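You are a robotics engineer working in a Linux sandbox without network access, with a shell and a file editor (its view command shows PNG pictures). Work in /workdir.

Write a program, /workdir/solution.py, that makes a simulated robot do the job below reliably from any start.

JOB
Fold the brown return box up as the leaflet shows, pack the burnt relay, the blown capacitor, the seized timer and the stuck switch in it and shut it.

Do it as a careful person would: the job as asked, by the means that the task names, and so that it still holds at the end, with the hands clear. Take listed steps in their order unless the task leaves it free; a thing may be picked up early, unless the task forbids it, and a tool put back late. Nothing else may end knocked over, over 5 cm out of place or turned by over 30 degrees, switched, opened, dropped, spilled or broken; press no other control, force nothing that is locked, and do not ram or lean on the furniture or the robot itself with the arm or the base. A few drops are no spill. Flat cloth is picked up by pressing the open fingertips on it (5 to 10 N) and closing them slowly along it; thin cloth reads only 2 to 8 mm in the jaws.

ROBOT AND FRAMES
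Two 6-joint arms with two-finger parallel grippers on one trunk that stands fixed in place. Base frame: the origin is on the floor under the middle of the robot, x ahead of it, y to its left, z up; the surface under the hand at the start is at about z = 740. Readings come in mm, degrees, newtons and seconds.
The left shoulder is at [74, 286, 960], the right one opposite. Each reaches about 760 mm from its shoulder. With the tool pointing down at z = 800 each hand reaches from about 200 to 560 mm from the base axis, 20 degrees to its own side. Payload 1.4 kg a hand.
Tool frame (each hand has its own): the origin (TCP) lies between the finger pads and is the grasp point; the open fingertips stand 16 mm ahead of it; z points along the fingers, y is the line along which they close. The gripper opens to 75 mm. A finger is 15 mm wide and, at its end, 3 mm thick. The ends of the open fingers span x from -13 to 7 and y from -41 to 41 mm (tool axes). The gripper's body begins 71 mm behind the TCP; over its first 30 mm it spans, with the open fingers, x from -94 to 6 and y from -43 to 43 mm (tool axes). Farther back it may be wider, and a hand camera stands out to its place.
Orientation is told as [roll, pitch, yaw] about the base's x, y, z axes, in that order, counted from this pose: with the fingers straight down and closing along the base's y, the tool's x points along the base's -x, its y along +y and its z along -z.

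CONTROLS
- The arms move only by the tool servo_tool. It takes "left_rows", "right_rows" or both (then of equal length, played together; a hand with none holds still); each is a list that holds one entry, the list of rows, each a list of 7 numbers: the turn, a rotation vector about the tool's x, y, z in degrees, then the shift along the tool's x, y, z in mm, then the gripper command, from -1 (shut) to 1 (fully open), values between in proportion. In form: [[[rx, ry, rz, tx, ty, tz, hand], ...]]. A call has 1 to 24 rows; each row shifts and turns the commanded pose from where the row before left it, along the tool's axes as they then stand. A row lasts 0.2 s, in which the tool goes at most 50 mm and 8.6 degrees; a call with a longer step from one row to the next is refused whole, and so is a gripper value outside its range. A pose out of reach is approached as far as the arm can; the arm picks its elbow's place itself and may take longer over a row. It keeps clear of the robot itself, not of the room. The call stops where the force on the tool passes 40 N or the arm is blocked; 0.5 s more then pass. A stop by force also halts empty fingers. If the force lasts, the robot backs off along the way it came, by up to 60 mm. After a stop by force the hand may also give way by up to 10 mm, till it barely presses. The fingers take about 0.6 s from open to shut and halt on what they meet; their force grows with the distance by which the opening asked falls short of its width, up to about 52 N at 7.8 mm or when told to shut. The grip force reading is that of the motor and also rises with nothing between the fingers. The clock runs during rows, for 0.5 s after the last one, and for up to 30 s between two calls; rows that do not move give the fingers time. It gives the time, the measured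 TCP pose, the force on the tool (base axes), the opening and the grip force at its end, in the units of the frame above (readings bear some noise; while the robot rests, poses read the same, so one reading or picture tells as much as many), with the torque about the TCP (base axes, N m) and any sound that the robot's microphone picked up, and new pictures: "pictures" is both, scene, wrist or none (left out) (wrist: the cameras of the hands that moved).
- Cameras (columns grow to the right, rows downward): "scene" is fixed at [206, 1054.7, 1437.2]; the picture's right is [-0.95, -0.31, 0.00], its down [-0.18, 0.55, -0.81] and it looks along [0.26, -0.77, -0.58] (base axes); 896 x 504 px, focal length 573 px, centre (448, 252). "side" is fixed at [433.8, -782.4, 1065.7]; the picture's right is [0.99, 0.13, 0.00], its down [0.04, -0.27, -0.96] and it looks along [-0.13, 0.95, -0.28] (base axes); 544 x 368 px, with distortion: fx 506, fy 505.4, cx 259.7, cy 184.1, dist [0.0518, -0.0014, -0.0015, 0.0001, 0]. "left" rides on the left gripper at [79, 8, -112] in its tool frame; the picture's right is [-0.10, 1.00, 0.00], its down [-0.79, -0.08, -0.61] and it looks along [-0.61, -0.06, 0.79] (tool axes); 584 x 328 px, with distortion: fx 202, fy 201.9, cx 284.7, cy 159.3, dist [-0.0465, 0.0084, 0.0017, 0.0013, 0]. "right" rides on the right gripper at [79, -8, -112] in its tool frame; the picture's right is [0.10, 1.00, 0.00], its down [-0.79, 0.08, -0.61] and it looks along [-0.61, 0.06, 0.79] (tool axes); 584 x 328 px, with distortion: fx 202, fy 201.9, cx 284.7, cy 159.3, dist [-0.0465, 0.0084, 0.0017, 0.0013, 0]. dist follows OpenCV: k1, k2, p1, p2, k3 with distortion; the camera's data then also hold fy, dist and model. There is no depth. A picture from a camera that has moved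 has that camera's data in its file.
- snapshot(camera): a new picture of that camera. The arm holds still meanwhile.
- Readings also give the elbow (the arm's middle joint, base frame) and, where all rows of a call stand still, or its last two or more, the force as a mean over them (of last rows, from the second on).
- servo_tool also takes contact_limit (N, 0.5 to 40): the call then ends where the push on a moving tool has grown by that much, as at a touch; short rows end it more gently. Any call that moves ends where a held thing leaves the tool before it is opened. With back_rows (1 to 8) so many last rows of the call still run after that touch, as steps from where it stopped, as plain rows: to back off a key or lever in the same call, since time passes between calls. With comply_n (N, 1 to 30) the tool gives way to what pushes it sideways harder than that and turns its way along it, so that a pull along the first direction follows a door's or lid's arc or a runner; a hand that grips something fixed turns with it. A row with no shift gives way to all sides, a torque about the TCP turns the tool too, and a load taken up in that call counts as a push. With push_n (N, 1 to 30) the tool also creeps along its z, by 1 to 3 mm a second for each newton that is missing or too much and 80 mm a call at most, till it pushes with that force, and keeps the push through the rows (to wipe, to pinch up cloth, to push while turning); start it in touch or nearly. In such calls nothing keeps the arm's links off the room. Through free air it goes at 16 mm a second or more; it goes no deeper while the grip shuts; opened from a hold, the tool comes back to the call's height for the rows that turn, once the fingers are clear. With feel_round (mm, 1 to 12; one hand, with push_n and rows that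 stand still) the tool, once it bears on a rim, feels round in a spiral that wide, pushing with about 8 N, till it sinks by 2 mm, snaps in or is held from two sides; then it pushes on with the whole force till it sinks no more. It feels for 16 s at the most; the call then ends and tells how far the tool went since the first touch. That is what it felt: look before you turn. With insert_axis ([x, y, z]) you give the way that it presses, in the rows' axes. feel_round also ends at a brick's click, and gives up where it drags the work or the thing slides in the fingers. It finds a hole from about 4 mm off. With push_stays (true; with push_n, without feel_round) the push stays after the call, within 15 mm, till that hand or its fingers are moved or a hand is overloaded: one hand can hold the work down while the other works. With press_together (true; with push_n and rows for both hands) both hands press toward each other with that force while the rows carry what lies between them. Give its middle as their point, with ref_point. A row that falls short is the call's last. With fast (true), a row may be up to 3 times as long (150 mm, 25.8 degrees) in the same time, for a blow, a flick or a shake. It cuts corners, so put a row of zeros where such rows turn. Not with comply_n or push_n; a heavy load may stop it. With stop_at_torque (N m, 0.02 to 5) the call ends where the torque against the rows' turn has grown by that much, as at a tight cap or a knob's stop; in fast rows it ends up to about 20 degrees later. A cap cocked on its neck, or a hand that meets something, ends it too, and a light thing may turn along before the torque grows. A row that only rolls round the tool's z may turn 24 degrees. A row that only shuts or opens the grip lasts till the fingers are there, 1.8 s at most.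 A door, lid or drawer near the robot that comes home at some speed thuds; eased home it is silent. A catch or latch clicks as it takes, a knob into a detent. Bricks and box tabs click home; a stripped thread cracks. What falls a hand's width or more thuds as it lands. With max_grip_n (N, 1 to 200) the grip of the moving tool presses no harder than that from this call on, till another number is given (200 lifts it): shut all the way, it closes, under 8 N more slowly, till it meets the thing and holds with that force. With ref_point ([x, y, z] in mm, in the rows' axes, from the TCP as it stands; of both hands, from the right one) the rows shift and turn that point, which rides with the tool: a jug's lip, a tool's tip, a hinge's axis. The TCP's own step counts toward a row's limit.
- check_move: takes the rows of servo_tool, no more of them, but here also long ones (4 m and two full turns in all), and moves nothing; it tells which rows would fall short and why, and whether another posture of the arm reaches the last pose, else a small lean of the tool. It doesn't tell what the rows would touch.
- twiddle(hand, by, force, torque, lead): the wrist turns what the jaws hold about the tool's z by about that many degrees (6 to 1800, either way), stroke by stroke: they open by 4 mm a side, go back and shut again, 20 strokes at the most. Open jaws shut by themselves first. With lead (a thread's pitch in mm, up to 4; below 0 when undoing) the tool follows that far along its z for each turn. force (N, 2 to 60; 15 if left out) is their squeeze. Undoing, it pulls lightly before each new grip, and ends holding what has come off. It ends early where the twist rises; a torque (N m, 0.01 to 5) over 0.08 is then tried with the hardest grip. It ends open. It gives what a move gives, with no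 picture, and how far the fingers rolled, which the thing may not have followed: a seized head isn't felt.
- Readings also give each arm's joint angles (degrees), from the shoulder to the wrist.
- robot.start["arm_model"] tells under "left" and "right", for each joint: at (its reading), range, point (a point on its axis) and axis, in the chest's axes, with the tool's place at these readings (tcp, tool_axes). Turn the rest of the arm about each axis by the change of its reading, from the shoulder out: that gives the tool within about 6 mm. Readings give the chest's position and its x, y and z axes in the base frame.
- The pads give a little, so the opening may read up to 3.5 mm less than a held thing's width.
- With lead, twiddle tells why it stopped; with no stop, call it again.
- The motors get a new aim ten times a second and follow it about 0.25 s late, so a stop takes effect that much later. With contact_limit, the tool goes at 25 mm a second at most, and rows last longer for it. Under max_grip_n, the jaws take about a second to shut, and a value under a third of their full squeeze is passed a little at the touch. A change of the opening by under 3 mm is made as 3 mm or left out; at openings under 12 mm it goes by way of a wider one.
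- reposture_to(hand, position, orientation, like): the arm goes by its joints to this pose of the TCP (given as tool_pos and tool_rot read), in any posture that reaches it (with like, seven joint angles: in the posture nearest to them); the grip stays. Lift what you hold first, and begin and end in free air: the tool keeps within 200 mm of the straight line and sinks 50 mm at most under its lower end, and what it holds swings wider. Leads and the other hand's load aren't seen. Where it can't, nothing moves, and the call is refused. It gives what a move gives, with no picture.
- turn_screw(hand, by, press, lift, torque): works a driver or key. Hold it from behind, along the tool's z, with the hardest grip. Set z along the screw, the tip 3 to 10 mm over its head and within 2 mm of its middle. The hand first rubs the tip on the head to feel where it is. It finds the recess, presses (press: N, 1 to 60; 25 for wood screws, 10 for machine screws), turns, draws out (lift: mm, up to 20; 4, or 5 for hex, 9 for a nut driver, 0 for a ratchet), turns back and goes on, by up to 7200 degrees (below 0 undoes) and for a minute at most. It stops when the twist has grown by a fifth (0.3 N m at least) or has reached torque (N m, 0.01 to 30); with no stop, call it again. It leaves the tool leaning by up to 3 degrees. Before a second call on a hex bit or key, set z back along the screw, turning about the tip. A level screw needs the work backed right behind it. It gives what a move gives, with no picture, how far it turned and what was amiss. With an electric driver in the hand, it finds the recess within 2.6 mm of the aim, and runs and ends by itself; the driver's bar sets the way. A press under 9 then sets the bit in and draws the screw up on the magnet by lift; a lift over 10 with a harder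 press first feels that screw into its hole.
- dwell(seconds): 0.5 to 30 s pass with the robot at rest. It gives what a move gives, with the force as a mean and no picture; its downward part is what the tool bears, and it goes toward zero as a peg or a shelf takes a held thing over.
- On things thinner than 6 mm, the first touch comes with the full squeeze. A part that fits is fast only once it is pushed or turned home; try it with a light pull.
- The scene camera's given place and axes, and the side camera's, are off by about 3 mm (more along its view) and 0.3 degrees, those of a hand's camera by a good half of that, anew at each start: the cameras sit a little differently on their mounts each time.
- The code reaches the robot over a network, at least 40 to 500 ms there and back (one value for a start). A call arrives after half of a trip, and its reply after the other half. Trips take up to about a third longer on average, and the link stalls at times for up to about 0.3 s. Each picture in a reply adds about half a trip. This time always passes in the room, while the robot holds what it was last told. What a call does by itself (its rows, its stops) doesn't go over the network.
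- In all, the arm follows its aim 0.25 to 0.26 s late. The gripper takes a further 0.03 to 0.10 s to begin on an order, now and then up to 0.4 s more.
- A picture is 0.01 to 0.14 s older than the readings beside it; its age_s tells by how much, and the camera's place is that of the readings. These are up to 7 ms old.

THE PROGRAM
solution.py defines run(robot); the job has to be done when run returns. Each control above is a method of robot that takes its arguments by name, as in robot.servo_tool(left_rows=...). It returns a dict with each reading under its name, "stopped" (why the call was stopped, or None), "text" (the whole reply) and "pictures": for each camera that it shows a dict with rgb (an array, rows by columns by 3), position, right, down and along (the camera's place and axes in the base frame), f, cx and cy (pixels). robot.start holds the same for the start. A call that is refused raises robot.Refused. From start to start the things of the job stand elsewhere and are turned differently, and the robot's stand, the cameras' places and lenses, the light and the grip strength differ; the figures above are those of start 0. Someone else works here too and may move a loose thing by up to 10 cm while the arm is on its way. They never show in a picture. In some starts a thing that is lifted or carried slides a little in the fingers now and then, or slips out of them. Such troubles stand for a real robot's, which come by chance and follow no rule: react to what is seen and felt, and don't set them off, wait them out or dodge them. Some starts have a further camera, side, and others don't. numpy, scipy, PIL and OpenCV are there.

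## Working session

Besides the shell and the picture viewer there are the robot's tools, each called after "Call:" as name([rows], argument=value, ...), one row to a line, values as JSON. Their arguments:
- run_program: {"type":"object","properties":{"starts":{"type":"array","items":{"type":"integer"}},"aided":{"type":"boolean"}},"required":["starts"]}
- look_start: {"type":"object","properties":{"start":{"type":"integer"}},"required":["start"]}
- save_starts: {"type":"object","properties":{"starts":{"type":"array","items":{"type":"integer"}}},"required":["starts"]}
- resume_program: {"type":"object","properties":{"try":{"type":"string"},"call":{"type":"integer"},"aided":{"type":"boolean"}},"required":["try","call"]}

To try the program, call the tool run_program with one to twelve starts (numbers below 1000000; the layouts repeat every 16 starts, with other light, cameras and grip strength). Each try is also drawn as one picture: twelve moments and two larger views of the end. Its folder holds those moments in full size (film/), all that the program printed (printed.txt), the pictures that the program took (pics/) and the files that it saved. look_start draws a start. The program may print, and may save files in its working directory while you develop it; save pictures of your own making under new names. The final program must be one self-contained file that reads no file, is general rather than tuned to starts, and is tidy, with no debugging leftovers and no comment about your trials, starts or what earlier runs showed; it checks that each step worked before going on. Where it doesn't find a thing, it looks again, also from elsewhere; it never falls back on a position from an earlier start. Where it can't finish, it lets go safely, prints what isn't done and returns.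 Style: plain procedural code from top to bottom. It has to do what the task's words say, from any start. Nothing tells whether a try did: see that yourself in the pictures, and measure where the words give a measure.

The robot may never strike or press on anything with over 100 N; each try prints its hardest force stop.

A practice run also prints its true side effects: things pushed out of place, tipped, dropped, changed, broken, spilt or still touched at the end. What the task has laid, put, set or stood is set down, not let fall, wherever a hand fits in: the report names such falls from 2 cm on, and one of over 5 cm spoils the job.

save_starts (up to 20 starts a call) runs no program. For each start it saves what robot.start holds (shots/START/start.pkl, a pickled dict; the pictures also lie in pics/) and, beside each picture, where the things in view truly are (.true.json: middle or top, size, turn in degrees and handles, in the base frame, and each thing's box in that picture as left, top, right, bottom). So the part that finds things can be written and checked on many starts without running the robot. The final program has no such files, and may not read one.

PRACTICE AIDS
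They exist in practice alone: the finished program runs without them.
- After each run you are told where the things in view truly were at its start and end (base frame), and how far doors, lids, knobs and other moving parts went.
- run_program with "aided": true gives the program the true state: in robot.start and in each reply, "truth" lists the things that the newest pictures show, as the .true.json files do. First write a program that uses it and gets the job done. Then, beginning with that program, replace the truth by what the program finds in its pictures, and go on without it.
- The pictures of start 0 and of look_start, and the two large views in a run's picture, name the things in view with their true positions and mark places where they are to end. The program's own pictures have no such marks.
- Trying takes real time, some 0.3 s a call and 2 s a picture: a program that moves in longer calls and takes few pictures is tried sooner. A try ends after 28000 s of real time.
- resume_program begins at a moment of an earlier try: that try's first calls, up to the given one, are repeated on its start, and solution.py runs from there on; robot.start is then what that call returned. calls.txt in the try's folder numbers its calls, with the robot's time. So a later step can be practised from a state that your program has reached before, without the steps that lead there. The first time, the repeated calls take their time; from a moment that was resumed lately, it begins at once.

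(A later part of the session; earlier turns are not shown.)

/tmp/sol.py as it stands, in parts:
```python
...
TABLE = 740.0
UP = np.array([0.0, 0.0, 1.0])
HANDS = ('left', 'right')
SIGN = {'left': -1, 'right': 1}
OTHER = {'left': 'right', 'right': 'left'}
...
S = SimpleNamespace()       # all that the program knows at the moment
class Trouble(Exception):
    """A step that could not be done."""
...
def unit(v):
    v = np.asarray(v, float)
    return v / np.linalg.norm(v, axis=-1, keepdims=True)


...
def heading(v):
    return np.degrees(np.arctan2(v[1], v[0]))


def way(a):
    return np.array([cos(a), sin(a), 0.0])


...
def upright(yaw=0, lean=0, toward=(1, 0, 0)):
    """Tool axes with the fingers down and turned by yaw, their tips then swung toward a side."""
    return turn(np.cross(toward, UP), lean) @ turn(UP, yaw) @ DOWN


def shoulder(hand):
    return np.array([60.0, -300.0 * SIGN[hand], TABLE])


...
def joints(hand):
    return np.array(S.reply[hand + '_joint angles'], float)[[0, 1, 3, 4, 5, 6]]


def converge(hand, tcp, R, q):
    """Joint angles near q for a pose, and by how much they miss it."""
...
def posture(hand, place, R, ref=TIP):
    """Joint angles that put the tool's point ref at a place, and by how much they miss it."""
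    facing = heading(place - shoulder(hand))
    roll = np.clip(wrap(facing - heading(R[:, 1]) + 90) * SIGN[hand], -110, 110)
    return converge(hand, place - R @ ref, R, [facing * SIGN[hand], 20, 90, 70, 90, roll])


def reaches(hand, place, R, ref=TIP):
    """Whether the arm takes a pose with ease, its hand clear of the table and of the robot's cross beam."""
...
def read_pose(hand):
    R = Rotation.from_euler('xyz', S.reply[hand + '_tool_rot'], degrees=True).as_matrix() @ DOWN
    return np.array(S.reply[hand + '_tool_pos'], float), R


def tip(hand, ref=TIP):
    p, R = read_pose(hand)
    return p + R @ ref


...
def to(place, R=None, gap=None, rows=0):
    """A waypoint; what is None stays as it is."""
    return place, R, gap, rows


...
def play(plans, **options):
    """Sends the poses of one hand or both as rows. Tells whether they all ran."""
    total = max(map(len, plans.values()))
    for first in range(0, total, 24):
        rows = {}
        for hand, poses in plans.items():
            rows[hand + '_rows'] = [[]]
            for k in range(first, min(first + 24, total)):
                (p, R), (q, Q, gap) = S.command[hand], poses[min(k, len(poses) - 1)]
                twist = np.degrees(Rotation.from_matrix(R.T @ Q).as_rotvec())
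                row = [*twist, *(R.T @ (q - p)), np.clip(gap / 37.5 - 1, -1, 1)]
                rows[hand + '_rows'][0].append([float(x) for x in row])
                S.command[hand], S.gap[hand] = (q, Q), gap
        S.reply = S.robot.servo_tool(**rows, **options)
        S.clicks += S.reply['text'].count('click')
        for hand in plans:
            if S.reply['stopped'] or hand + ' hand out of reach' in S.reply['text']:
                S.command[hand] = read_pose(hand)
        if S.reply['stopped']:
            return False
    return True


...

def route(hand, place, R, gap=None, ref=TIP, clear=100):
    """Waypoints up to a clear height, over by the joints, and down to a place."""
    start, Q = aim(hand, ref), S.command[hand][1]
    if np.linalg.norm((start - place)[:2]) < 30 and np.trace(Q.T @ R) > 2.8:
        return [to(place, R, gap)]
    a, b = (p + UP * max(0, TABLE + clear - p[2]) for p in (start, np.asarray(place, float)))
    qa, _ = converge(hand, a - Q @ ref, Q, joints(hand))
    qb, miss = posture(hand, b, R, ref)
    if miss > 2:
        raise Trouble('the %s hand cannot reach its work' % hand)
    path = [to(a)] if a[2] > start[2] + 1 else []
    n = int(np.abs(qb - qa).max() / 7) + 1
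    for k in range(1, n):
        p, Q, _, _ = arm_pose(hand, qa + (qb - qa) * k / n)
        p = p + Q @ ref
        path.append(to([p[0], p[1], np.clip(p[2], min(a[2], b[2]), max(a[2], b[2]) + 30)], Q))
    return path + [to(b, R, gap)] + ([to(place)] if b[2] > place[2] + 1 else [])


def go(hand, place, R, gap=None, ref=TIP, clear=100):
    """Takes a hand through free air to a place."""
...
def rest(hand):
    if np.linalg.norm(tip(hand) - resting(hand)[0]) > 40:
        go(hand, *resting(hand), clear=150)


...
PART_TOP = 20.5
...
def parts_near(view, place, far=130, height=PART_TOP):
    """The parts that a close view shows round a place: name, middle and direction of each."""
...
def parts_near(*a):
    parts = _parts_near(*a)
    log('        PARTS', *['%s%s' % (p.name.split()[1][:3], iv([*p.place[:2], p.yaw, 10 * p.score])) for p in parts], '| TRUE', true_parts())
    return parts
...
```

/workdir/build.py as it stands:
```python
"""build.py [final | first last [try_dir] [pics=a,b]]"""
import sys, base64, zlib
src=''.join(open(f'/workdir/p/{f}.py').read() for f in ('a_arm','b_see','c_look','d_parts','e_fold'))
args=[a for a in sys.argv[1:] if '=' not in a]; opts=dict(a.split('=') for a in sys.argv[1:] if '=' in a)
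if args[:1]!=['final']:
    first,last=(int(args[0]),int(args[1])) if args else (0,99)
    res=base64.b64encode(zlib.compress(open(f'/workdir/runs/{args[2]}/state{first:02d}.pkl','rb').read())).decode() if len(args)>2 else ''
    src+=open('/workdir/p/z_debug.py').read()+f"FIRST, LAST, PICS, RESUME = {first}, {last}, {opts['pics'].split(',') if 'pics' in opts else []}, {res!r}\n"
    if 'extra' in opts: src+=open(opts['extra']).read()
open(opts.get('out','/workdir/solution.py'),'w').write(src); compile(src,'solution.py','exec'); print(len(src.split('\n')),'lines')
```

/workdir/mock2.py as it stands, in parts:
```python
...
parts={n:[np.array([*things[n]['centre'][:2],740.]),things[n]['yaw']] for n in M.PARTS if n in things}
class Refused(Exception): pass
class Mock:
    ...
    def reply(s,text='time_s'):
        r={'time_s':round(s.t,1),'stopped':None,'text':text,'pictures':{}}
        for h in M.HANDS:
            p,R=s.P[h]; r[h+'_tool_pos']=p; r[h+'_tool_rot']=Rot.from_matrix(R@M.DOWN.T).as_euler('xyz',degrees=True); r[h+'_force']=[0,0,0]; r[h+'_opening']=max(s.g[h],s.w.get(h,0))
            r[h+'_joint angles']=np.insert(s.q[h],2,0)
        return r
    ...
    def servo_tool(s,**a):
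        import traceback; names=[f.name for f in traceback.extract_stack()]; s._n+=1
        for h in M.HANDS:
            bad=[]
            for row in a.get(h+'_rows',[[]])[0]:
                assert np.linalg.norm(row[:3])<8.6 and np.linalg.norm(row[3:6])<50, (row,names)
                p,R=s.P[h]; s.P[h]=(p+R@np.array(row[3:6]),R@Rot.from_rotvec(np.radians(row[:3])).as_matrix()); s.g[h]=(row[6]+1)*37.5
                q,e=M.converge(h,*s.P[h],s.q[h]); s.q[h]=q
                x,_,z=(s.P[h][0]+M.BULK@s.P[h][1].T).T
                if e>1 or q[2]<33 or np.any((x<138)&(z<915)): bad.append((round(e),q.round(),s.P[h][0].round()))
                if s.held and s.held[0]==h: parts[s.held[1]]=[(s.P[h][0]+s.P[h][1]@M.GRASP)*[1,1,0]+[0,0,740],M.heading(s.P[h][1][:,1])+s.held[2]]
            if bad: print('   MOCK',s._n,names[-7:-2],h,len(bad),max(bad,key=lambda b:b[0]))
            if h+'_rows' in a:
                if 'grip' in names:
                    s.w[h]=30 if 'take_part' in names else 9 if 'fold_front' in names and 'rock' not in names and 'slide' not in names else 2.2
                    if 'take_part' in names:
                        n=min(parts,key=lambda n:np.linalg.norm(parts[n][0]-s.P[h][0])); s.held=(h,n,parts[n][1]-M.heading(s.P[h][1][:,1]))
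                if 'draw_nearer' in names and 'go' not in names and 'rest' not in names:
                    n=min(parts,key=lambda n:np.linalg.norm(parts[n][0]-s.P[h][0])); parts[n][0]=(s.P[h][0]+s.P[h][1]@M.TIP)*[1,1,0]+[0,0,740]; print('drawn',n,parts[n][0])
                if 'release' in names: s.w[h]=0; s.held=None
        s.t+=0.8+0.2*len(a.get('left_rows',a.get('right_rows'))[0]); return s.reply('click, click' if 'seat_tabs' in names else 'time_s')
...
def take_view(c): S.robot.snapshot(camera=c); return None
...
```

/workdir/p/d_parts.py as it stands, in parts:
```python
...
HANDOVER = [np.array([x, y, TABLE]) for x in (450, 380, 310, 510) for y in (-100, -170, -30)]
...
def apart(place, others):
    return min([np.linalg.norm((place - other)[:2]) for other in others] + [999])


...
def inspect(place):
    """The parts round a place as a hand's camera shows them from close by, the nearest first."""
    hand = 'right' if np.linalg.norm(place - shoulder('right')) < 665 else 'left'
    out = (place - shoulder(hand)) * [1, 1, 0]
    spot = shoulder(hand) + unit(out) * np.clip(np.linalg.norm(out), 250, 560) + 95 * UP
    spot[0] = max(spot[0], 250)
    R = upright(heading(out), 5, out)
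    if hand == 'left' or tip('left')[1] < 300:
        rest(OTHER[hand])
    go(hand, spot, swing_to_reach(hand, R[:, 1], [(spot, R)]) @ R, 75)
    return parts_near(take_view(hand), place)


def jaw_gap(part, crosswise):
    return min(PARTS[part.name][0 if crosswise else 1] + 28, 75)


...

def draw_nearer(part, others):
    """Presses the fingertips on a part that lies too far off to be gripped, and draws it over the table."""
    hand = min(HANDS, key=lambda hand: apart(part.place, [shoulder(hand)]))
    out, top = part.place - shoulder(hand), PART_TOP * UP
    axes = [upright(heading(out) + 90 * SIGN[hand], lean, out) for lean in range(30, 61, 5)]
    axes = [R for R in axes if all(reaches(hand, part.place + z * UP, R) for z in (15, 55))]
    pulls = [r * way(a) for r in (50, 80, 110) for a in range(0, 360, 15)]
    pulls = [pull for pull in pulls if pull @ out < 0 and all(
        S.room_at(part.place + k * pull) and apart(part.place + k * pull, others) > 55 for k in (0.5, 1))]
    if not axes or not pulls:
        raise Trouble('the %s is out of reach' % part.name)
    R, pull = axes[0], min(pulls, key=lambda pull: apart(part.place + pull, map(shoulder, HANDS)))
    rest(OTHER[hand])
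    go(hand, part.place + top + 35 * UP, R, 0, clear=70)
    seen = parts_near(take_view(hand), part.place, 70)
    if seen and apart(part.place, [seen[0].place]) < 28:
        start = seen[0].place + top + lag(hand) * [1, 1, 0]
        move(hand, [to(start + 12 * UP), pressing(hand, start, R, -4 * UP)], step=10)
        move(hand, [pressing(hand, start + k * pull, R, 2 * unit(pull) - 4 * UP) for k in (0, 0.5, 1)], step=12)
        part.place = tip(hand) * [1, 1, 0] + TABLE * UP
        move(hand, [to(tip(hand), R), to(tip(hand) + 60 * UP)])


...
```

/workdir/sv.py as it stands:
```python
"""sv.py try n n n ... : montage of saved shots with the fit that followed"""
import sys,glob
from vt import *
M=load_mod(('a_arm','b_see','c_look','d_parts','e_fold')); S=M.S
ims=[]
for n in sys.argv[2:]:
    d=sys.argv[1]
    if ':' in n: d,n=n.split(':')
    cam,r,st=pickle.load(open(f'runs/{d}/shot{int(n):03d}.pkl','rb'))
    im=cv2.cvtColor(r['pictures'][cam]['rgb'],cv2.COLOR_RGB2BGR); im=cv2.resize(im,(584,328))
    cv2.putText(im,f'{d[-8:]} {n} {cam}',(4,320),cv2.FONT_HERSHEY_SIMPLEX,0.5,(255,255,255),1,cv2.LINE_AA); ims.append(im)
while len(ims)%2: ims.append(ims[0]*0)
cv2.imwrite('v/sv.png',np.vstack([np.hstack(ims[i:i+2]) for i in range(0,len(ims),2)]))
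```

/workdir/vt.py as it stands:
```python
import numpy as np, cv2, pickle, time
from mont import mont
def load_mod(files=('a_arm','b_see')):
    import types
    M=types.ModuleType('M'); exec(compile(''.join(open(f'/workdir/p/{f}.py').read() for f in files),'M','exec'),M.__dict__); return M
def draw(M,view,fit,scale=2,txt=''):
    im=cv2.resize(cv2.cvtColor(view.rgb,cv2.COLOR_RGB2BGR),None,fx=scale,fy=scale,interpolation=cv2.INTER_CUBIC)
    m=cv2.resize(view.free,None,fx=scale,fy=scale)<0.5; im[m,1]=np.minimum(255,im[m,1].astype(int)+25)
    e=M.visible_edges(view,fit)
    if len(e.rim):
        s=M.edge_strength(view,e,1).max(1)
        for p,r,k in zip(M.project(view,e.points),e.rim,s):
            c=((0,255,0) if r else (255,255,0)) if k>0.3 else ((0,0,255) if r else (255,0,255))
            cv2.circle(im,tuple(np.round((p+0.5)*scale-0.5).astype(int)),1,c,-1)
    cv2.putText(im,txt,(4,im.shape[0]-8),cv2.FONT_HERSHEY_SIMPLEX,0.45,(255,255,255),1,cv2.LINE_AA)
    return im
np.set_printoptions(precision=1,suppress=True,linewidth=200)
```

View /workdir/v/sv.png

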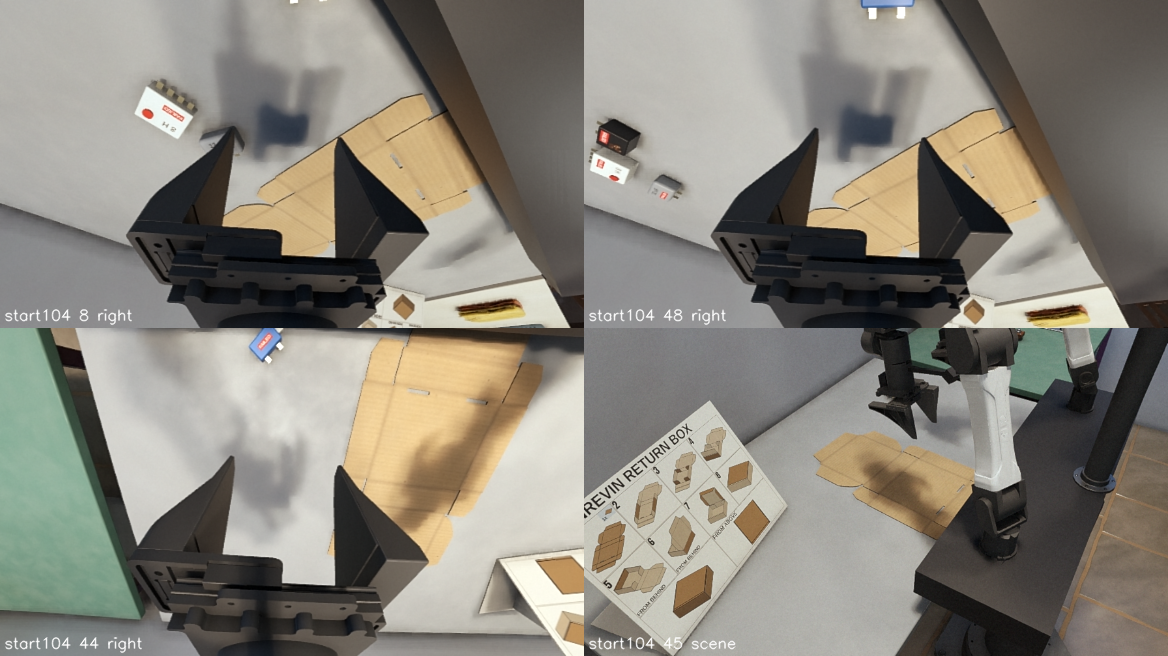

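```bash
cd /workdir && python3 - <<'EOF'
s=open('p/a_arm.py').read()
s=s.replace("""        for hand in plans:
            if S.reply['stopped'] or hand + ' hand out of reach' in S.reply['text']:
                S.command[hand] = read_pose(hand)
        if S.reply['stopped']:
            return False
""","""        if S.reply['stopped'] or 'out of reach' in S.reply['text']:
            S.command.update({hand: read_pose(hand) for hand in plans})
            return False
""")
s=s.replace("""def route(hand, place""","""def lifted(hand, place, R, ref, clear):
    \"\"\"A place raised to a clear height, and drawn in as far as the arm needs there; and the joint angles.\"\"\"
    place = place + UP * max(0, TABLE + clear - place[2])
    for _ in range(8):
        q, miss = posture(hand, place, R, ref)
        if miss < 1 and q[2] > 30:
            break
        place = place + 15 * unit((shoulder(hand) - place) * [1, 1, 0])
    return place, q, miss


def route(hand, place""")
s=s.replace("""    a, b = (p + UP * max(0, TABLE + clear - p[2]) for p in (start, np.asarray(place, float)))
    qa, _ = converge(hand, a - Q @ ref, Q, joints(hand))
    qb, miss = posture(hand, b, R, ref)
    if miss > 2:""","""    a, qa, miss = lifted(hand, start, Q, ref, clear)
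    if miss > 2:
        a, qa = start, joints(hand)
    b, qb, miss = lifted(hand, place, R, ref, clear)
    if miss > 2:""")
s=s.replace("([to(place)] if b[2] > place[2] + 1 else [])","([to(place)] if np.linalg.norm(b - place) > 1 else [])")
open('p/a_arm.py','w').write(s)
s=open('p/d_parts.py').read()
a=s.index("    out = (place - shoulder(hand)) * [1, 1, 0]\n    spot"); b=s.index("def jaw_gap")
s=s[:a]+"""    out = (place - shoulder(hand)) * [1, 1, 0]
    spot = shoulder(hand) + unit(out) * np.clip(np.linalg.norm(out), 190, 560) + 95 * UP
    for shift, lean in product((0, 30, 60), (5, -10, 20, -25, 35)):
        R = upright(heading(out), lean, out)
        if reaches(hand, spot + [shift, 0, 0], R):
            break
    if hand == 'left' or tip('left')[1] < 300:
        rest(OTHER[hand])
    go(hand, spot + [shift, 0, 0], R, 75)
    return parts_near(take_view(hand), place)


"""+s[b:]
a=s.index("def draw_nearer"); b=s.index("    rest(OTHER[hand])\n    go(hand, part.place + top")
s=s[:a]+'''def draw_into_reach(part, others):
    """Presses the fingertips on a part that lies where it cannot be gripped, and draws it over the table."""
    hand = min(HANDS, key=lambda hand: apart(part.place, [shoulder(hand)]))
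    out, top = part.place - shoulder(hand), PART_TOP * UP
    axes = [upright(heading(out) + roll * SIGN[hand], lean, out)
            for lean in (0, -15, 15, -30, 30, -40, 40, 45, 50, 55, 60) for roll in (0, 90)]
    axes = [R for R in axes if all(reaches(hand, part.place + z * UP, R) for z in (15, 55))]
    pulls = [r * way(a) for r in (50, 80, 110) for a in range(0, 360, 15)]
    pulls = [pull for pull in pulls if axes and reaches(hand, part.place + pull + top, axes[0]) and all(
        S.room_at(part.place + k * pull) and apart(part.place + k * pull, others) > 55 for k in (0.5, 1))]
    if not pulls:
        raise Trouble('the %s is out of reach' % part.name)
    R, pull = axes[0], min(pulls, key=lambda pull: apart(part.place + pull, HANDOVER))
'''+s[b:]
s=s.replace("draw_nearer","draw_into_reach")
open('p/d_parts.py','w').write(s)
EOF
sed -i 's/draw_nearer/draw_into_reach/' mock2.py
python3 - <<'EOF'
s=open('/workdir/mock2.py').read()
s=s.replace("class Refused","for a in sys.argv[3:]:\n    k,x,y,w=a.split(','); parts[list(parts)[int(k)]]=[np.array([float(x),float(y),740.]),float(w)]\nclass Refused")
s=s.replace("n=min(parts,key=lambda n:np.linalg.norm(parts[n][0]-s.P[h][0])); parts[n][0]=","n=sys._getframe(4).f_locals['part'].name; parts[n][0]=")
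open('/workdir/mock2.py','w').write(s)
EOF
python3 build.py 0 0 out=/tmp/sol.py; python3 mock2.py 8 hard 3,178,-185,137; head -30 /tmp/mock/8/log.txt | cut -c1-150; python3 mock2.py 1;  python3 mock2.py 15; python3 mock2.py 7;
```

```text
1791 lines
layout 8 [312.  97.  -4.] 4
drawn stuck switch [ 178. -185.  740.]
drawn stuck switch [ 288. -185.  740.]
drawn stuck switch [ 288. -185.  740.]
The box is folded, packed and shut.
0:0/138s  real 3
time 143.79999999999998 calls 77 pics 14 pushes 3
===== 0 clear the table after call 0
1 0/3 rest>go r11 L(-315,-119,190) e(0,0,0) F(0,0,0) o0 
2 0/5 inspect>go r5 R(238,77,95) e(0,0,0) F(0,0,0) o75 
3     park_parts>inspect right TRUE 
4 1/8 take_part>go r10 R(240,81,46) e(0,0,0) F(0,0,0) o75 
5     park_parts>take_part right TRUE 
6 1/10 park_parts>take_part r4 R(240,81,-2) e(0,0,0) F(0,0,0) o61 
7 1/11 take_part>settle r1 R(240,81,1) e(0,0,0) F(0,0,0) o61 
8 1/12 take_part>grip r1 R(240,81,1) e(0,0,0) F(0,0,0) o30 
9 1/14 park_parts>take_part r3 R(240,81,46) e(0,0,0) F(0,0,0) o30 
10 1/17 put_down>go r12 R(409,340,26) e(0,0,0) F(0,0,0) o30 
11 1/18 park_parts>put_down r3 R(409,340,-4) e(0,0,0) F(0,0,0) o30 
12 1/19 put_down>settle r1 R(409,340,-1) e(0,0,0) F(0,0,0) o30 
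13 1/21 put_down>release r4 R(409,340,59) e(0,0,0) F(0,0,0) o46 
14 1/24 inspect>go r13 R(198,159,95) e(-0,-0,0) F(0,0,0) o75 
15     park_parts>inspect right TRUE 
16 1/26 take_part>go r3 R(195,162,46) e(-0,0,0) F(0,0,0) o75 
17     park_parts>take_part right TRUE 
18 1/28 park_parts>take_part r4 R(195,162,-2) e(-0,0,0) F(0,0,0) o60 
19 1/29 take_part>settle r1 R(195,162,1) e(-0,0,0) F(0,0,0) o60 
20 1/30 take_part>grip r1 R(195,162,1) e(-0,0,0) F(0,0,0) o30 
21 1/32 park_parts>take_part r3 R(195,162,46) e(-0,0,0) F(0,0,0) o30 
22 1/34 put_down>go r9 R(336,335,26) e(0,0,0) F(0,0,0) o30 
23 1/36 park_parts>put_down r3 R(336,335,-4) e(0,0,0) F(0,0,0) o30 
24 1/37 put_down>settle r1 R(336,335,-1) e(0,0,0) F(0,0,0) o30 
25 1/38 put_down>release r4 R(336,335,59) e(0,0,0) F(0,0,0) o46 
26 1/41 inspect>go r12 R(311,88,95) e(0,0,0) F(0,0,0) o75 
27     park_parts>inspect right TRUE 
28 2/46 take_part>go r16 R(313,88,45) e(0,0,0) F(0,0,0) o75 
29     park_parts>take_part right TRUE 
layout 1 [501. 103.  93.] 4
drawn seized timer [ 698. -195.  740.]
drawn seized timer [ 591.7 -166.5  740. ]
drawn seized timer [ 591.7 -166.5  740. ]
The box is folded, packed and shut.
0:0/197s  real 7
time 203.1 calls 104 pics 19 pushes 8
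layout 15 [451. 243.  13.] 4
drawn blown capacitor [693.  48. 740.]
drawn blown capacitor [597.7  -7.  740. ]
drawn blown capacitor [597.7  -7.  740. ]
The box is folded, packed and shut.
0:0/161s  real 6
time 166.80000000000004 calls 88 pics 16 pushes 5
layout 7 [387. 219.  87.] 4
The box is folded, packed and shut.
0:0/159s  real 4
time 164.1 calls 86 pics 15 pushes 6
```

```bash
cd /workdir && python3 build.py 0 99
```

```text
1791 lines
```

Call:
run_program(starts=[104,111,101], aided=true)

```text
start 104: the program ran to its end; ended at 410 s after 238 calls; force stops 0; side effects: none; picture: runs/049_start104/film.png
truly, at the start (base frame, mm): brown return box middle [312.0, 97.0, 741.0], turned -94.0 degrees; burnt relay middle [457.0, -112.0, 750.0], turned 40.0 degrees; brown return box inside top [314.0, 97.0, 743.0], turned -94.0 degrees; blown capacitor middle [372.0, -146.0, 750.0], turned 150.0 degrees; seized timer middle [378.0, -219.0, 751.0], turned -89.0 degrees; stuck switch middle [259.0, -134.0, 750.0], turned 139.0 degrees; brown return box back wall middle [418.0, 89.0, 741.0], turned to -0.0 degrees (shut 90.0, open 0.0); brown return box right side middle [303.0, -18.0, 741.0], turned to 0.0 degrees (shut 90.0, open 0.0); brown return box front wall middle [206.0, 106.0, 741.0], turned to -0.0 degrees (shut 90.0, open 0.0); brown return box left side middle [321.0, 213.0, 741.0], turned to 0.0 degrees (shut 90.0, open 0.0); brown return box wall top middle [178.0, 108.0, 741.0], turned to -0.0 degrees (shut 90.0, open 0.0); brown return box right back ear middle [409.0, -26.0, 741.0], turned to 0.0 degrees (shut 90.0, open 0.0); brown return box left back ear middle [426.0, 205.0, 741.0], turned to 0.0 degrees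 (shut 90.0, open 0.0); brown return box right front ear middle [196.0, -10.0, 741.0], turned to -0.0 degrees (shut 90.0, open 0.0); brown return box left front ear middle [214.0, 221.0, 741.0], turned to -0.0 degrees (shut 90.0, open 0.0); brown return box inner wall middle [151.0, 110.0, 741.0], turned to -0.0 degrees (shut 90.0, open 0.0)
truly, at the end (base frame, mm): brown return box middle [412.0, 36.0, 742.0], turned -96.0 degrees; burnt relay middle [542.0, -331.0, 750.0], turned -3.0 degrees; brown return box inside top [414.0, 36.0, 743.0], turned -96.0 degrees; blown capacitor middle [617.0, -260.0, 750.0], turned 176.0 degrees; seized timer middle [546.0, -261.0, 751.0], turned -6.0 degrees; stuck switch middle [625.0, -332.0, 750.0], turned -3.0 degrees; brown return box left front ear middle [317.0, 162.0, 742.0], turned to 0.0 degrees (shut 90.0, open 0.0); brown return box left side middle [424.0, 152.0, 742.0], turned to -0.0 degrees (shut 90.0, open 0.0); brown return box right front ear middle [293.0, -68.0, 742.0], turned to 0.0 degrees (shut 90.0, open 0.0); brown return box inner wall middle [251.0, 53.0, 742.0], turned to 0.0 degrees (shut 90.0, open 0.0); brown return box wall top middle [279.0, 50.0, 742.0], turned to 0.0 degrees (shut 90.0, open 0.0); leaflet middle [610.0, 567.0, 873.0], turned -78.0 degrees; brown return box right side middle [400.0, -79.0, 742.0], turned to -0.0 degrees (shut 90.0, open 0.0); brown return box front wall middle [306.0, 47.0, 742.0], turned to -0.0 degrees (shut 90.0, open 0.0)
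truly, parts that move: brown return box back wall turns from 90 (shut) to 0 (open) degrees: -0 at the start, -0 to -0 on the way, -0 at the end; brown return box right side turns from 90 (shut) to 0 (open) degrees: 0 at the start, 0 to 0 on the way, -0 at the end; brown return box front wall turns from 90 (shut) to 0 (open) degrees: -0 at the start, -0 to -0 on the way, -0 at the end; brown return box left side turns from 90 (shut) to 0 (open) degrees: 0 at the start, 0 to 0 on the way, -0 at the end; brown return box wall top turns from 90 (shut) to 0 (open) degrees: -0 at the start, -0 to -0 on the way, 0 at the end; brown return box right back ear turns from 90 (shut) to 0 (open) degrees: 0 at the start, 0 to 0 on the way, 0 at the end; brown return box left back ear turns from 90 (shut) to 0 (open) degrees: 0 at the start, 0 to 0 on the way, 0 at the end; brown return box right front ear turns from 90 (shut) to 0 (open) degrees: -0 at the start, -0 to -0 on the way, 0 at the end
Trouble when trying to clear the table: the blank would not go into place.
Trouble when trying to clear the table: the blank would not go into place.
Trouble when trying to clear the table: the blank cannot be pushed into place.
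Trouble when trying to clear the table: the blank cannot be pushed into place.
Not done: clear the table, raise the left side, raise the right side, fold in the right front ear, fold in the right back ear, fold in the left front ear, fold in the left back ear, fold the front wall, bend the back wall, fold the right wing, fold the left wing, fold the flap, raise the back wall, pack the parts, shut the lid.
0:1/408s FAILED  real 1332

start 111: the program ran to its end; ended at 775 s after 389 calls; force stops 0; side effects: none; picture: runs/049_start111/film.png
truly, at the start (base frame, mm): brown return box middle [451.0, 243.0, 741.0], turned -77.0 degrees; burnt relay middle [502.0, -34.0, 750.0], turned 93.0 degrees; brown return box inside top [453.0, 244.0, 743.0], turned -77.0 degrees; blown capacitor middle [693.0, 48.0, 750.0], turned 150.0 degrees; seized timer middle [594.0, -156.0, 751.0], turned -165.0 degrees; stuck switch middle [411.0, -137.0, 750.0], turned -16.0 degrees; brown return box wall top middle [320.0, 214.0, 741.0], turned to -0.0 degrees (shut 90.0, open 0.0); brown return box front wall middle [348.0, 220.0, 741.0], turned to -0.0 degrees (shut 90.0, open 0.0); brown return box inner wall middle [294.0, 208.0, 741.0], turned to -0.0 degrees (shut 90.0, open 0.0); brown return box right front ear middle [372.0, 107.0, 741.0], turned to -0.0 degrees (shut 90.0, open 0.0); brown return box left front ear middle [321.0, 333.0, 741.0], turned to -0.0 degrees (shut 90.0, open 0.0); brown return box right side middle [477.0, 130.0, 741.0], turned to 0.0 degrees (shut 90.0, open 0.0); brown return box left side middle [426.0, 357.0, 741.0], turned to 0.0 degrees (shut 90.0, open 0.0); brown return box back wall middle [555.0, 267.0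, 741.0], turned to -0.0 degrees (shut 90.0, open 0.0); brown return box right back ear middle [580.0, 154.0, 741.0], turned to 0.0 degrees (shut 90.0, open 0.0); brown return box left back ear middle [529.0, 380.0, 741.0], turned to 0.0 degrees (shut 90.0, open 0.0)
truly, at the end (base frame, mm): brown return box middle [453.0, 133.0, 742.0], turned -86.0 degrees; burnt relay middle [613.0, -262.0, 750.0], turned -1.0 degrees; brown return box inside top [454.0, 133.0, 743.0], turned -86.0 degrees; blown capacitor middle [538.0, -336.0, 750.0], turned 90.0 degrees; seized timer middle [550.0, -261.0, 751.0], turned -179.0 degrees; stuck switch middle [624.0, -334.0, 750.0], turned -1.0 degrees; brown return box left front ear middle [338.0, 242.0, 742.0], turned to 0.0 degrees (shut 90.0, open 0.0); brown return box left side middle [445.0, 249.0, 742.0], turned to 0.0 degrees (shut 90.0, open 0.0); brown return box inner wall middle [292.0, 122.0, 742.0], turned to 0.0 degrees (shut 90.0, open 0.0); brown return box wall top middle [319.0, 124.0, 742.0], turned to 0.0 degrees (shut 90.0, open 0.0); brown return box front wall middle [347.0, 126.0, 742.0], turned to -0.0 degrees (shut 90.0, open 0.0); brown return box left back ear middle [551.0, 255.0, 742.0], turned to 0.0 degrees (shut 90.0, open 0.0)
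truly, parts that move: brown return box wall top turns from 90 (shut) to 0 (open) degrees: -0 at the start, -0 to -0 on the way, 0 at the end; brown return box front wall turns from 90 (shut) to 0 (open) degrees: -0 at the start, -0 to -0 on the way, -0 at the end; brown return box inner wall turns from 90 (shut) to 0 (open) degrees: -0 at the start, -0 to -0 on the way, 0 at the end; brown return box right front ear turns from 90 (shut) to 0 (open) degrees: -0 at the start, -0 to -0 on the way, 0 at the end; brown return box left front ear turns from 90 (shut) to 0 (open) degrees: -0 at the start, -0 to -0 on the way, 0 at the end; brown return box right side turns from 90 (shut) to 0 (open) degrees: 0 at the start, 0 to 0 on the way, -0 at the end; brown return box left side turns from 90 (shut) to 0 (open) degrees: 0 at the start, 0 to 0 on the way, 0 at the end; brown return box back wall turns from 90 (shut) to 0 (open) degrees: -0 at the start, -0 to -0 on the way, -0 at the end
Trouble when trying to clear the table: the blank would not go into place.
Trouble when trying to clear the table: the blank would not go into place.
Trouble when trying to clear the table: the blank would not go into place.
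Trouble when trying to clear the table: the blank would not go into place.
Not done: clear the table, raise the left side, raise the right side, fold in the right front ear, fold in the right back ear, fold in the left front ear, fold in the left back ear, fold the front wall, bend the back wall, fold the right wing, fold the left wing, fold the flap, raise the back wall, pack the parts, shut the lid.
0:1/769s FAILED  real 2463

start 101: the program ran to its end; ended at 784 s after 391 calls; force stops 1, the hardest at 40 N; side effects: none; picture: runs/049_start101/film.png
truly, at the start (base frame, mm): brown return box middle [414.0, 271.0, 741.0], turned 53.0 degrees; burnt relay middle [537.0, -138.0, 750.0], turned -152.0 degrees; brown return box inside top [413.0, 272.0, 743.0], turned 53.0 degrees; blown capacitor middle [316.0, -166.0, 750.0], turned 126.0 degrees; seized timer middle [339.0, 56.0, 751.0], turned 178.0 degrees; stuck switch middle [296.0, -6.0, 750.0], turned -161.0 degrees; brown return box left side middle [345.0, 177.0, 741.0], turned to 0.0 degrees (shut 90.0, open 0.0); brown return box left front ear middle [431.0, 114.0, 741.0], turned to -0.0 degrees (shut 90.0, open 0.0); brown return box front wall middle [500.0, 208.0, 741.0], turned to -0.0 degrees (shut 90.0, open 0.0); brown return box left back ear middle [260.0, 241.0, 741.0], turned to 0.0 degrees (shut 90.0, open 0.0); brown return box back wall middle [329.0, 334.0, 741.0], turned to -0.0 degrees (shut 90.0, open 0.0); brown return box wall top middle [522.0, 191.0, 741.0], turned to -0.0 degrees (shut 90.0, open 0.0); brown return box inner wall middle [544.0, 175.0, 741.0], turned to 0.0 degrees (shut 90.0, open 0.0); brown return box right side middle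 [483.0, 364.0, 741.0], turned to 0.0 degrees (shut 90.0, open 0.0); brown return box right front ear middle [570.0, 300.0, 741.0], turned to -0.0 degrees (shut 90.0, open 0.0); brown return box right back ear middle [398.0, 427.0, 741.0], turned to 0.0 degrees (shut 90.0, open 0.0)
truly, at the end (base frame, mm): brown return box middle [414.0, 271.0, 741.0], turned 53.0 degrees; burnt relay middle [537.0, -138.0, 750.0], turned -152.0 degrees; brown return box inside top [413.0, 272.0, 743.0], turned 53.0 degrees; blown capacitor middle [620.0, -263.0, 750.0], turned -3.0 degrees; seized timer middle [533.0, -264.0, 751.0], turned 178.0 degrees; stuck switch middle [590.0, -334.0, 750.0], turned -175.0 degrees; brown return box lid middle [248.0, 394.0, 741.0], turned to 0.0 degrees (shut 90.0, open 0.0); brown return box lid flap middle [170.0, 452.0, 741.0], turned to 0.0 degrees (shut 90.0, open 0.0); brown return box right lid wing middle [308.0, 481.0, 741.0], turned to 0.0 degrees (shut 90.0, open 0.0); brown return box left lid wing middle [182.0, 311.0, 741.0], turned to 0.0 degrees (shut 90.0, open 0.0); brown return box back wall middle [329.0, 334.0, 741.0], turned to -0.0 degrees (shut 90.0, open 0.0); brown return box right back ear middle [398.0, 427.0, 741.0], turned to 0.0 degrees (shut 90.0, open 0.0); brown return box left back ear middle [260.0, 241.0, 741.0], turned to 0.0 degrees (shut 90.0, open 0.0); brown return box right side middle [483.0, 364.0, 741.0], turned to 0.0 degrees (shut 90.0, open 0.0); brown return box left side middle [345.0, 177.0, 741.0], turned to 0.0 degrees (shut 90.0, open 0.0); brown return box front wall middle [500.0, 208.0, 741.0], turned to -0.0 degrees (shut 90.0, open 0.0)
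truly, parts that move: brown return box left side turns from 90 (shut) to 0 (open) degrees: 0 at the start, 0 to 0 on the way, 0 at the end; brown return box left front ear turns from 90 (shut) to 0 (open) degrees: -0 at the start, -0 to -0 on the way, -0 at the end; brown return box front wall turns from 90 (shut) to 0 (open) degrees: -0 at the start, -0 to -0 on the way, -0 at the end; brown return box left back ear turns from 90 (shut) to 0 (open) degrees: 0 at the start, 0 to 0 on the way, 0 at the end; brown return box back wall turns from 90 (shut) to 0 (open) degrees: -0 at the start, -0 to -0 on the way, -0 at the end; brown return box wall top turns from 90 (shut) to 0 (open) degrees: -0 at the start, -0 to -0 on the way, -0 at the end; brown return box inner wall turns from 90 (shut) to 0 (open) degrees: 0 at the start, 0 to 0 on the way, 0 at the end; brown return box right side turns from 90 (shut) to 0 (open) degrees: 0 at the start, 0 to 0 on the way, 0 at the end
Trouble when trying to clear the table: only 3 of the parts were found.
Trouble when trying to clear the table: only 3 of the parts were found.
Trouble when trying to clear the table: only 3 of the parts were found.
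Trouble when trying to clear the table: only 3 of the parts were found.
Not done: clear the table, raise the left side, raise the right side, fold in the right front ear, fold in the right back ear, fold in the left front ear, fold in the left back ear, fold the front wall, bend the back wall, fold the right wing, fold the left wing, fold the flap, raise the back wall, pack the parts, shut the lid.
0:1/779s FAILED  real 2400
```

```bash
cd /workdir; grep -n -m1 "PUSH" runs/049_start104/log.txt; awk '/PUSH/{f=1} f' runs/049_start104/log.txt | cut -c1-170 | head -42; echo; awk '/PUSH/{f=1} f' runs/049_start111/log.txt | cut -c1-170 | head -24
```

```text
61:        PUSH [-140.     0.     1.     0.   120.    48.5    2.6  130. ] -> [353.4 -44.8  -3.3] cpu 0.2
        PUSH [-140.     0.     1.     0.   120.    48.5    2.6  130. ] -> [353.4 -44.8  -3.3] cpu 0.2
50 314/92 rest>go r18 R(510,-47,192) e(0,0,2) F(1,2,1) o42 
51 321/94 push_blank>go r8 L(-171,2,27) e(-1,2,2) F(1,1,-1) o0 
52 324/96 clear_table>push_blank r4 L(-171,1,-1) e(-1,1,13) F(-0,-1,15) o0 
53 344/100 clear_table>push_blank r16 L(-38,30,-0) e(-24,-15,8) F(-4,-2,6) o0 
54 352/101 clear_table>push_blank r6 L(-57,22,88) e(-0,-1,-2) F(-1,0,-1) o0 
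55     clear_table>push_blank scene TRUE  box(331,-30,742,0 t0)
        LOCATE scene True  box(330,-46,740,-0) err[-0. -0. -0.]
        PUSH [-140.     0.     1.     0.    41.6   16.8    0.9   45. ] -> [347.3 -88.    0.7] cpu 0.1
56 359/103 push_blank>go r2 L(-169,3,27) e(1,3,2) F(-0,-0,2) o0 
57 363/104 clear_table>push_blank r4 L(-170,2,-1) e(0,2,13) F(-2,-2,13) o0 
58 372/107 clear_table>push_blank r8 L(-122,4,-0) e(-28,-11,8) F(-5,-2,5) o0 
59 378/108 clear_table>push_blank r6 L(-143,-3,87) e(-2,-0,-3) F(-1,-1,-1) o0 
60     clear_table>push_blank scene TRUE  box(339,-70,742,3 t0)
        LOCATE scene True  box(338,-87,740,3) err[-0. -0. -0.]
        PUSH [140.    0.   -1.    0.  -73.9  29.8  -1.6  80. ] -> [365.6 -10.5   1.3] cpu 0.1
61 391/112 rest>go r14 L(-516,-95,191) e(-3,3,1) F(0,1,-0) o0 
62 397/114 push_blank>go r8 R(169,2,30) e(-1,2,5) F(1,-1,1) o0 
63 401/116 clear_table>push_blank r4 R(169,2,-1) e(-1,2,13) F(1,-2,12) o0 
64 414/119 clear_table>push_blank r12 R(81,14,-1) e(20,-13,8) F(4,-4,5) o0 
65 420/120 clear_table>push_blank r6 R(101,5,88) e(1,-3,-2) F(0,-1,-2) o0 
66     clear_table>push_blank scene TRUE  box(349,-28,742,3 t0)
        LOCATE scene True  box(350,-47,740,0) err[-0. -0. -0.]
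        PUSH [140.    0.   -1.    0.  -41.6  16.8  -0.9  45. ] -> [366.8  -4.3  -0.7] cpu 0.1
67 429/122 push_blank>go r3 R(170,1,29) e(-0,1,4) F(-0,1,0) o0 
68 432/124 clear_table>push_blank r4 R(170,2,-2) e(0,2,13) F(0,-1,10) o0 
69 439/126 clear_table>push_blank r8 R(122,-0,-1) e(28,-15,7) F(5,-2,5) o0 
70 444/128 clear_table>push_blank r6 R(141,-9,86) e(0,-2,-3) F(-1,2,-1) o0 
71     clear_table>push_blank scene TRUE  box(349,-28,742,3 t0)
        LOCATE scene True  box(335,-47,740,1) err[-0. -0.  0.]
        PUSH [-140.     0.     1.     0.    41.6   16.8    0.9   45. ] -> [353.  -89.    1.6] cpu 0.1
72 456/131 rest>go r11 R(373,-124,191) e(1,1,1) F(1,2,-1) o0 
73 465/134 push_blank>go r12 L(-170,1,27) e(-0,1,2) F(0,-0,1) o0 
74 469/136 clear_table>push_blank r4 L(-169,1,-1) e(1,1,13) F(-2,-3,11) o0 
75 480/138 clear_table>push_blank r8 L(-119,5,-0) e(-26,-10,8) F(-3,-1,6) o0 
76 486/140 clear_table>push_blank r6 L(-139,-1,87) e(-1,1,-3) F(1,-1,-1) o0 
77     clear_table>push_blank scene TRUE  box(360,-73,742,7 t0)
        LOCATE scene True  box(360,-89,740,7) err[-0. -0. -0.]
        PUSH [140.  -55.   -1.    0.  -59.8  24.2  -9.7  80. ] -> [381.7 -17.8  -3.1] cpu 0.0
78 499/144 rest>go r15 L(-523,-83,190) e(-0,3,0) F(1,0,0) o0 
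79 505/146 push_blank>go r8 R(171,-54,27) e(1,1,2) F(-1,0,1) o0 
80 510/147 clear_table>push_blank r4 R(171,-53,-2) e(1,2,13) F(0,-2,14) o0 

        PUSH [-140.     0.     1.     0.    25.3  -10.2    7.8   45. ] -> [450.9 191.2  20.2] cpu 0.3
59 444/135 rest>go r19 R(582,-370,190) e(1,-0,-1) F(-2,-1,-1) o45 
60 453/138 push_blank>go r11 L(-168,0,27) e(2,0,1) F(0,0,1) o0 
61 458/139 clear_table>push_blank r4 L(-169,0,-1) e(1,0,13) F(-0,-2,9) o0 
62 469/142 clear_table>push_blank r8 L(-108,-13,1) e(-8,13,8) F(-1,1,6) o0 
63 478/144 clear_table>push_blank r6 L(-123,-6,88) e(2,-4,-3) F(-0,-0,-2) o0 
64     clear_table>push_blank scene TRUE  box(465,196,742,19 t0)
        LOCATE scene True  box(465,179,740,19) err[0. 0. 0.]
        PUSH [-140.   100.     1.     0.   117.5  -47.5    6.5  130. ] -> [467.7  45.8  25.4] cpu 0.4
65 489/147 push_blank>go r4 L(-171,102,29) e(-1,2,4) F(1,-0,0) o0 
66 494/149 clear_table>push_blank r4 L(-169,102,0) e(1,2,14) F(-1,-1,7) o0 
67 514/153 clear_table>push_blank r16 L(-20,52,2) e(-1,8,8) F(-2,-3,3) o0 
68 523/155 clear_table>push_blank r6 L(-38,57,88) e(1,-2,-4) F(0,-1,-0) o0 
69     clear_table>push_blank scene TRUE  box(480,56,742,21 t0)
        LOCATE scene True  box(479,40,740,21) err[ 0. -0.  0.]
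        PUSH [140.  -55.   -1.    0.  -52.9 -21.4 -23.8 130. ] -> [445.6 115.4  -3. ] cpu 0.2
70 541/161 rest>go r17 L(-445,-110,190) e(4,1,0) F(-1,4,1) o0 
71 553/165 push_blank>go r18 R(168,-54,26) e(-2,1,2) F(1,0,1) o0 
72 558/167 clear_table>push_blank r4 R(170,-53,0) e(-0,2,14) F(-1,-3,9) o0 
73 577/171 clear_table>push_blank r16 R(30,-94,5) e(10,16,11) F(2,-3,4) o0 
74 585/173 clear_table>push_blank r6 R(51,-89,89) e(1,-1,-6) F(-1,-0,-1) o0 
75     clear_table>push_blank scene TRUE  box(457,108,742,9 t0)
        LOCATE scene True  box(457,93,740,9) err[-0.  0. -0.]
        PUSH [ 140.  -105.    -1.     0.   -24.5   -9.9  -14.1   80. ] -> [445.8 132.7  -5. ] cpu 0.3
```

```bash
cd /workdir && sed 's/ | TRUE \(.*\)cap.*/ | \1/' runs/049_start101/log.txt | grep -v "TRUE  box" | cut -c1-170 | head -76
```

```text
===== 0 clear the table after call 1
        LOCATE scene True  box(414,280,741,144) err[-0. -0.  0.]
        SPOTS (347,63) (300,-8) (320,-151) (536,-353) (692,-350) | rel(537,-138,750,-152,0) 
2 12/5 rest>go r9 L(-4,241,190) e(1,-2,1) F(1,-0,0) o0 
3 19/8 inspect>go r13 R(-297,-79,98) e(2,-1,3) F(1,-1,0) o75 
        PARTS swi(304,25,-150,13) tim(340,92,-173,12) | rel(537,-138,750,-152,0) 
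5 29/12 take_part>go r6 R(-266,-64,49) e(1,-1,4) F(0,-1,1) o75 
        PARTS swi(308,26,-157,12) | rel(537,-138,750,-152,0) 
7 36/14 park_parts>take_part r4 R(-260,-64,12) e(4,1,14) F(-3,1,12) o54 
8 39/16 take_part>settle r1 R(-260,-65,10) e(8,3,25) F(-6,0,18) o54 
9 49/20 take_part>grip r1 R(-258,-64,11) e(10,4,25) F(-4,2,14) o26 
10 55/21 park_parts>take_part r3 R(-266,-66,40) e(-2,1,-5) F(-2,0,-0) o26 
11 68/26 put_down>go r20 R(-374,-531,39) e(-1,0,4) F(-2,4,0) o26 
12 74/28 park_parts>put_down r3 R(-373,-533,10) e(-1,-2,4) F(0,0,2) o26 
13 78/29 put_down>settle r1 R(-371,-532,10) e(2,-3,6) F(-2,3,3) o26 
14 82/31 put_down>release r5 R(-372,-529,64) e(-1,3,-6) F(-1,0,-1) o42 
15 88/35 inspect>go r12 R(-403,-179,91) e(1,-0,-4) F(-0,-1,-1) o75 
        PARTS cap(325,-151,131,7) | rel(537,-138,750,-152,0) 
17 106/40 take_part>go r17 R(-398,-179,45) e(1,-0,0) F(0,0,1) o75 
        PARTS cap(317,-150,128,5) | rel(537,-138,750,-152,0) 
19 117/43 park_parts>take_part r4 R(-404,-172,6) e(1,-1,8) F(0,-0,4) o63  
      !! ['stopped in row 4 (right hand): the force on the tool passed its limit at 40 N (the readings are from after the stop); the commanded pose is now the measured on
20 122/45 take_part>settle r1 R(-402,-172,5) e(1,-1,5) F(-1,1,5) o60 
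21 131/48 take_part>grip r1 R(-397,-173,4) e(6,-2,4) F(-0,-0,3) o34 
22 138/49 park_parts>take_part r3 R(-405,-170,42) e(-2,1,-3) F(-1,0,-1) o34 
23 160/54 put_down>go r20 R(-314,-487,32) e(-0,2,2) F(1,-2,1) o34 
24 170/56 park_parts>put_down r3 R(-309,-494,11) e(5,-5,11) F(0,-1,3) o34 
25 176/58 put_down>settle r1 R(-309,-494,11) e(10,-11,19) F(2,-2,6) o34 
26 184/60 put_down>release r6 R(-308,-493,74) e(1,1,3) F(-4,5,-0) o50 
27 197/65 inspect>go r18 R(-195,-53,92) e(-0,-2,-3) F(2,-0,1) o75 
        PARTS tim(352,92,-171,14) | rel(537,-138,750,-152,0) 
29 208/68 take_part>go r8 R(-186,-62,49) e(0,1,4) F(-5,-1,0) o75 
        PARTS tim(349,79,-173,14) | rel(537,-138,750,-152,0) 
31 216/71 park_parts>take_part r4 R(-195,-66,9) e(4,3,13) F(-3,-0,10) o71 
32 219/72 take_part>settle r1 R(-195,-67,8) e(7,3,21) F(1,-0,10) o72 
33 231/76 take_part>grip r1 R(-191,-66,8) e(11,5,21) F(1,-1,7) o44 
34 238/77 park_parts>take_part r3 R(-203,-67,34) e(-4,1,-10) F(1,0,-1) o44 
35 258/81 put_down>go r16 R(-357,-431,35) e(-1,-1,2) F(1,-1,-1) o44 
36 265/83 park_parts>put_down r3 R(-357,-431,5) e(-1,-1,1) F(-1,0,0) o44 
37 272/85 put_down>release r5 R(-359,-430,59) e(-2,1,-6) F(-0,1,0) o60 
38 278/87 inspect>go r5 R(-439,-470,94) e(-0,2,-1) F(-3,4,0) o75 
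        PARTS swi(610,-335,-173,13) tim(536,-271,-177,15) | rel(537,-138,750,-152,0) 
40 289/90 inspect>go r9 R(-386,-534,89) e(-3,-0,-5) F(0,-2,1) o75 
        PARTS swi(616,-338,-172,13) cap(638,-260,3,3) | rel(537,-138,750,-152,0) 
42 305/95 survey>go_both r15 L(-171,15,206) e(2,-0,-3) F(0,1,0) o75 R(-405,-167,208) e(9,-5,-2) F(-2,-0,-0) o75 
46 325/101 rest>go r9 L(-3,242,191) e(1,-2,2) F(0,0,0) o0 
        SPOTS (219,-360) (532,-241) (622,-276) (598,-341) | rel(537,-138,750,-152,0) 
47 334/104 inspect>go r10 R(-625,-237,95) e(1,3,0) F(1,0,0) o75 
        PARTS | rel(537,-138,750,-152,0) 
49 350/109 survey>go_both r16 L(-120,-89,210) e(3,-3,0) F(1,-2,2) o75 R(-335,-238,211) e(-2,1,2) F(-0,0,0) o75 
53 371/116 rest>go r15 L(-5,242,192) e(-0,-1,2) F(-0,-0,0) o0 
        SPOTS (521,-263) (596,-322) (620,-276) | rel(537,-138,750,-152,0) 
54 380/119 survey>go_both r10 L(-9,119,207) e(4,-0,-2) F(-0,-0,-0) o75 R(-560,-282,208) e(2,1,-1) F(1,-2,1) o75 
58 396/123 rest>go r5 L(-5,242,190) e(-0,-2,1) F(2,-1,1) o0 
        SPOTS (516,-275) (224,-344) (592,-335) (621,-257) (675,-339) | rel(537,-138,750,-152,0) 
59 402/126 inspect>go r7 R(-608,-236,94) e(-0,-2,0) F(1,0,1) o75 
        PARTS | rel(537,-138,750,-152,0) 
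61 415/130 inspect>go r13 R(-380,-527,97) e(-4,2,2) F(-1,0,1) o75 
        PARTS swi(617,-339,-174,13) cap(639,-260,3,3) | rel(537,-138,750,-152,0) 
63 430/135 survey>go_both r15 L(-169,15,210) e(3,-1,1) F(-1,2,-0) o75 R(-409,-169,206) e(5,-7,-3) F(3,-1,1) o75 
67 448/140 rest>go r9 L(-6,243,189) e(-1,-0,0) F(1,0,-0) o0 
        SPOTS (528,-122) (529,-242) (221,-344) (622,-275) (463,-373) (596,-340) | rel(537,-138,750,-152,0) 
68 457/144 inspect>go r12 R(-256,-328,98) e(1,1,3) F(0,1,0) o75 
        PARTS tim(555,-258,182,14) | rel(537,-138,750,-152,0) 
70 470/148 inspect>go r13 R(-611,-235,93) e(-2,-0,-1) F(1,-1,1) o75 
        PARTS | rel(537,-138,750,-152,0) 
72 481/152 inspect>go r11 R(-498,-425,96) e(-1,-1,1) F(-0,1,-1) o75 
        PARTS tim(532,-268,-175,14) | rel(537,-138,750,-152,0) 
74 496/157 survey>go_both r16 L(-124,-84,209) e(-0,1,-0) F(-1,4,-2) o75 R(-336,-237,207) e(-3,2,-2) F(2,-1,0) o75 
78 519/164 rest>go r15 L(-3,241,187) e(1,-3,-2) F(0,-2,1) o0 
        SPOTS (519,-264) (226,-343) (596,-321) (620,-277) | rel(537,-138,750,-152,0) 
79 530/168 inspect>go r12 R(-608,-232,97) e(-1,2,2) F(1,-2,1) o75 
        PARTS | rel(537,-138,750,-152,0) 
81 541/171 survey>go_both r7 L(-13,118,210) e(-0,-1,1) F(-2,1,0) o75 R(-562,-281,207) e(-1,2,-3) F(-2,2,-1) o75 
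85 557/175 rest>go r5 L(-4,242,190) e(0,-2,1) F(2,-2,1) o0 
        SPOTS (516,-274) (222,-344) (591,-334) (621,-257) (675,-339) | rel(537,-138,750,-152,0) 
```

```bash
cd /workdir && grep -il "drag" runs/0[0-4]*/*.py runs/0[0-4]*/printed.txt src/* 2>/dev/null | head -20; ls runs/002_start8 runs/00[3-9]* | head -40; python3 sv.py 049_start101 44 69 51 56
```

```text
runs/003_start4:
calls.txt
film
film.png
log.pkl
pics
printed.txt
solution.py

runs/004_start4:
calls.txt
film
film.png
log.pkl
pics
printed.txt
solution.py

runs/005_start4:
calls.txt
film
film.png
log.pkl
pics
printed.txt
solution.py

runs/006_start4:
calls.txt
film
film.png
pics
printed.txt
solution.py

runs/007_start4:
calls.txt
film
film.png
picsls: cannot access 'runs/002_start8': No such file or directory
```

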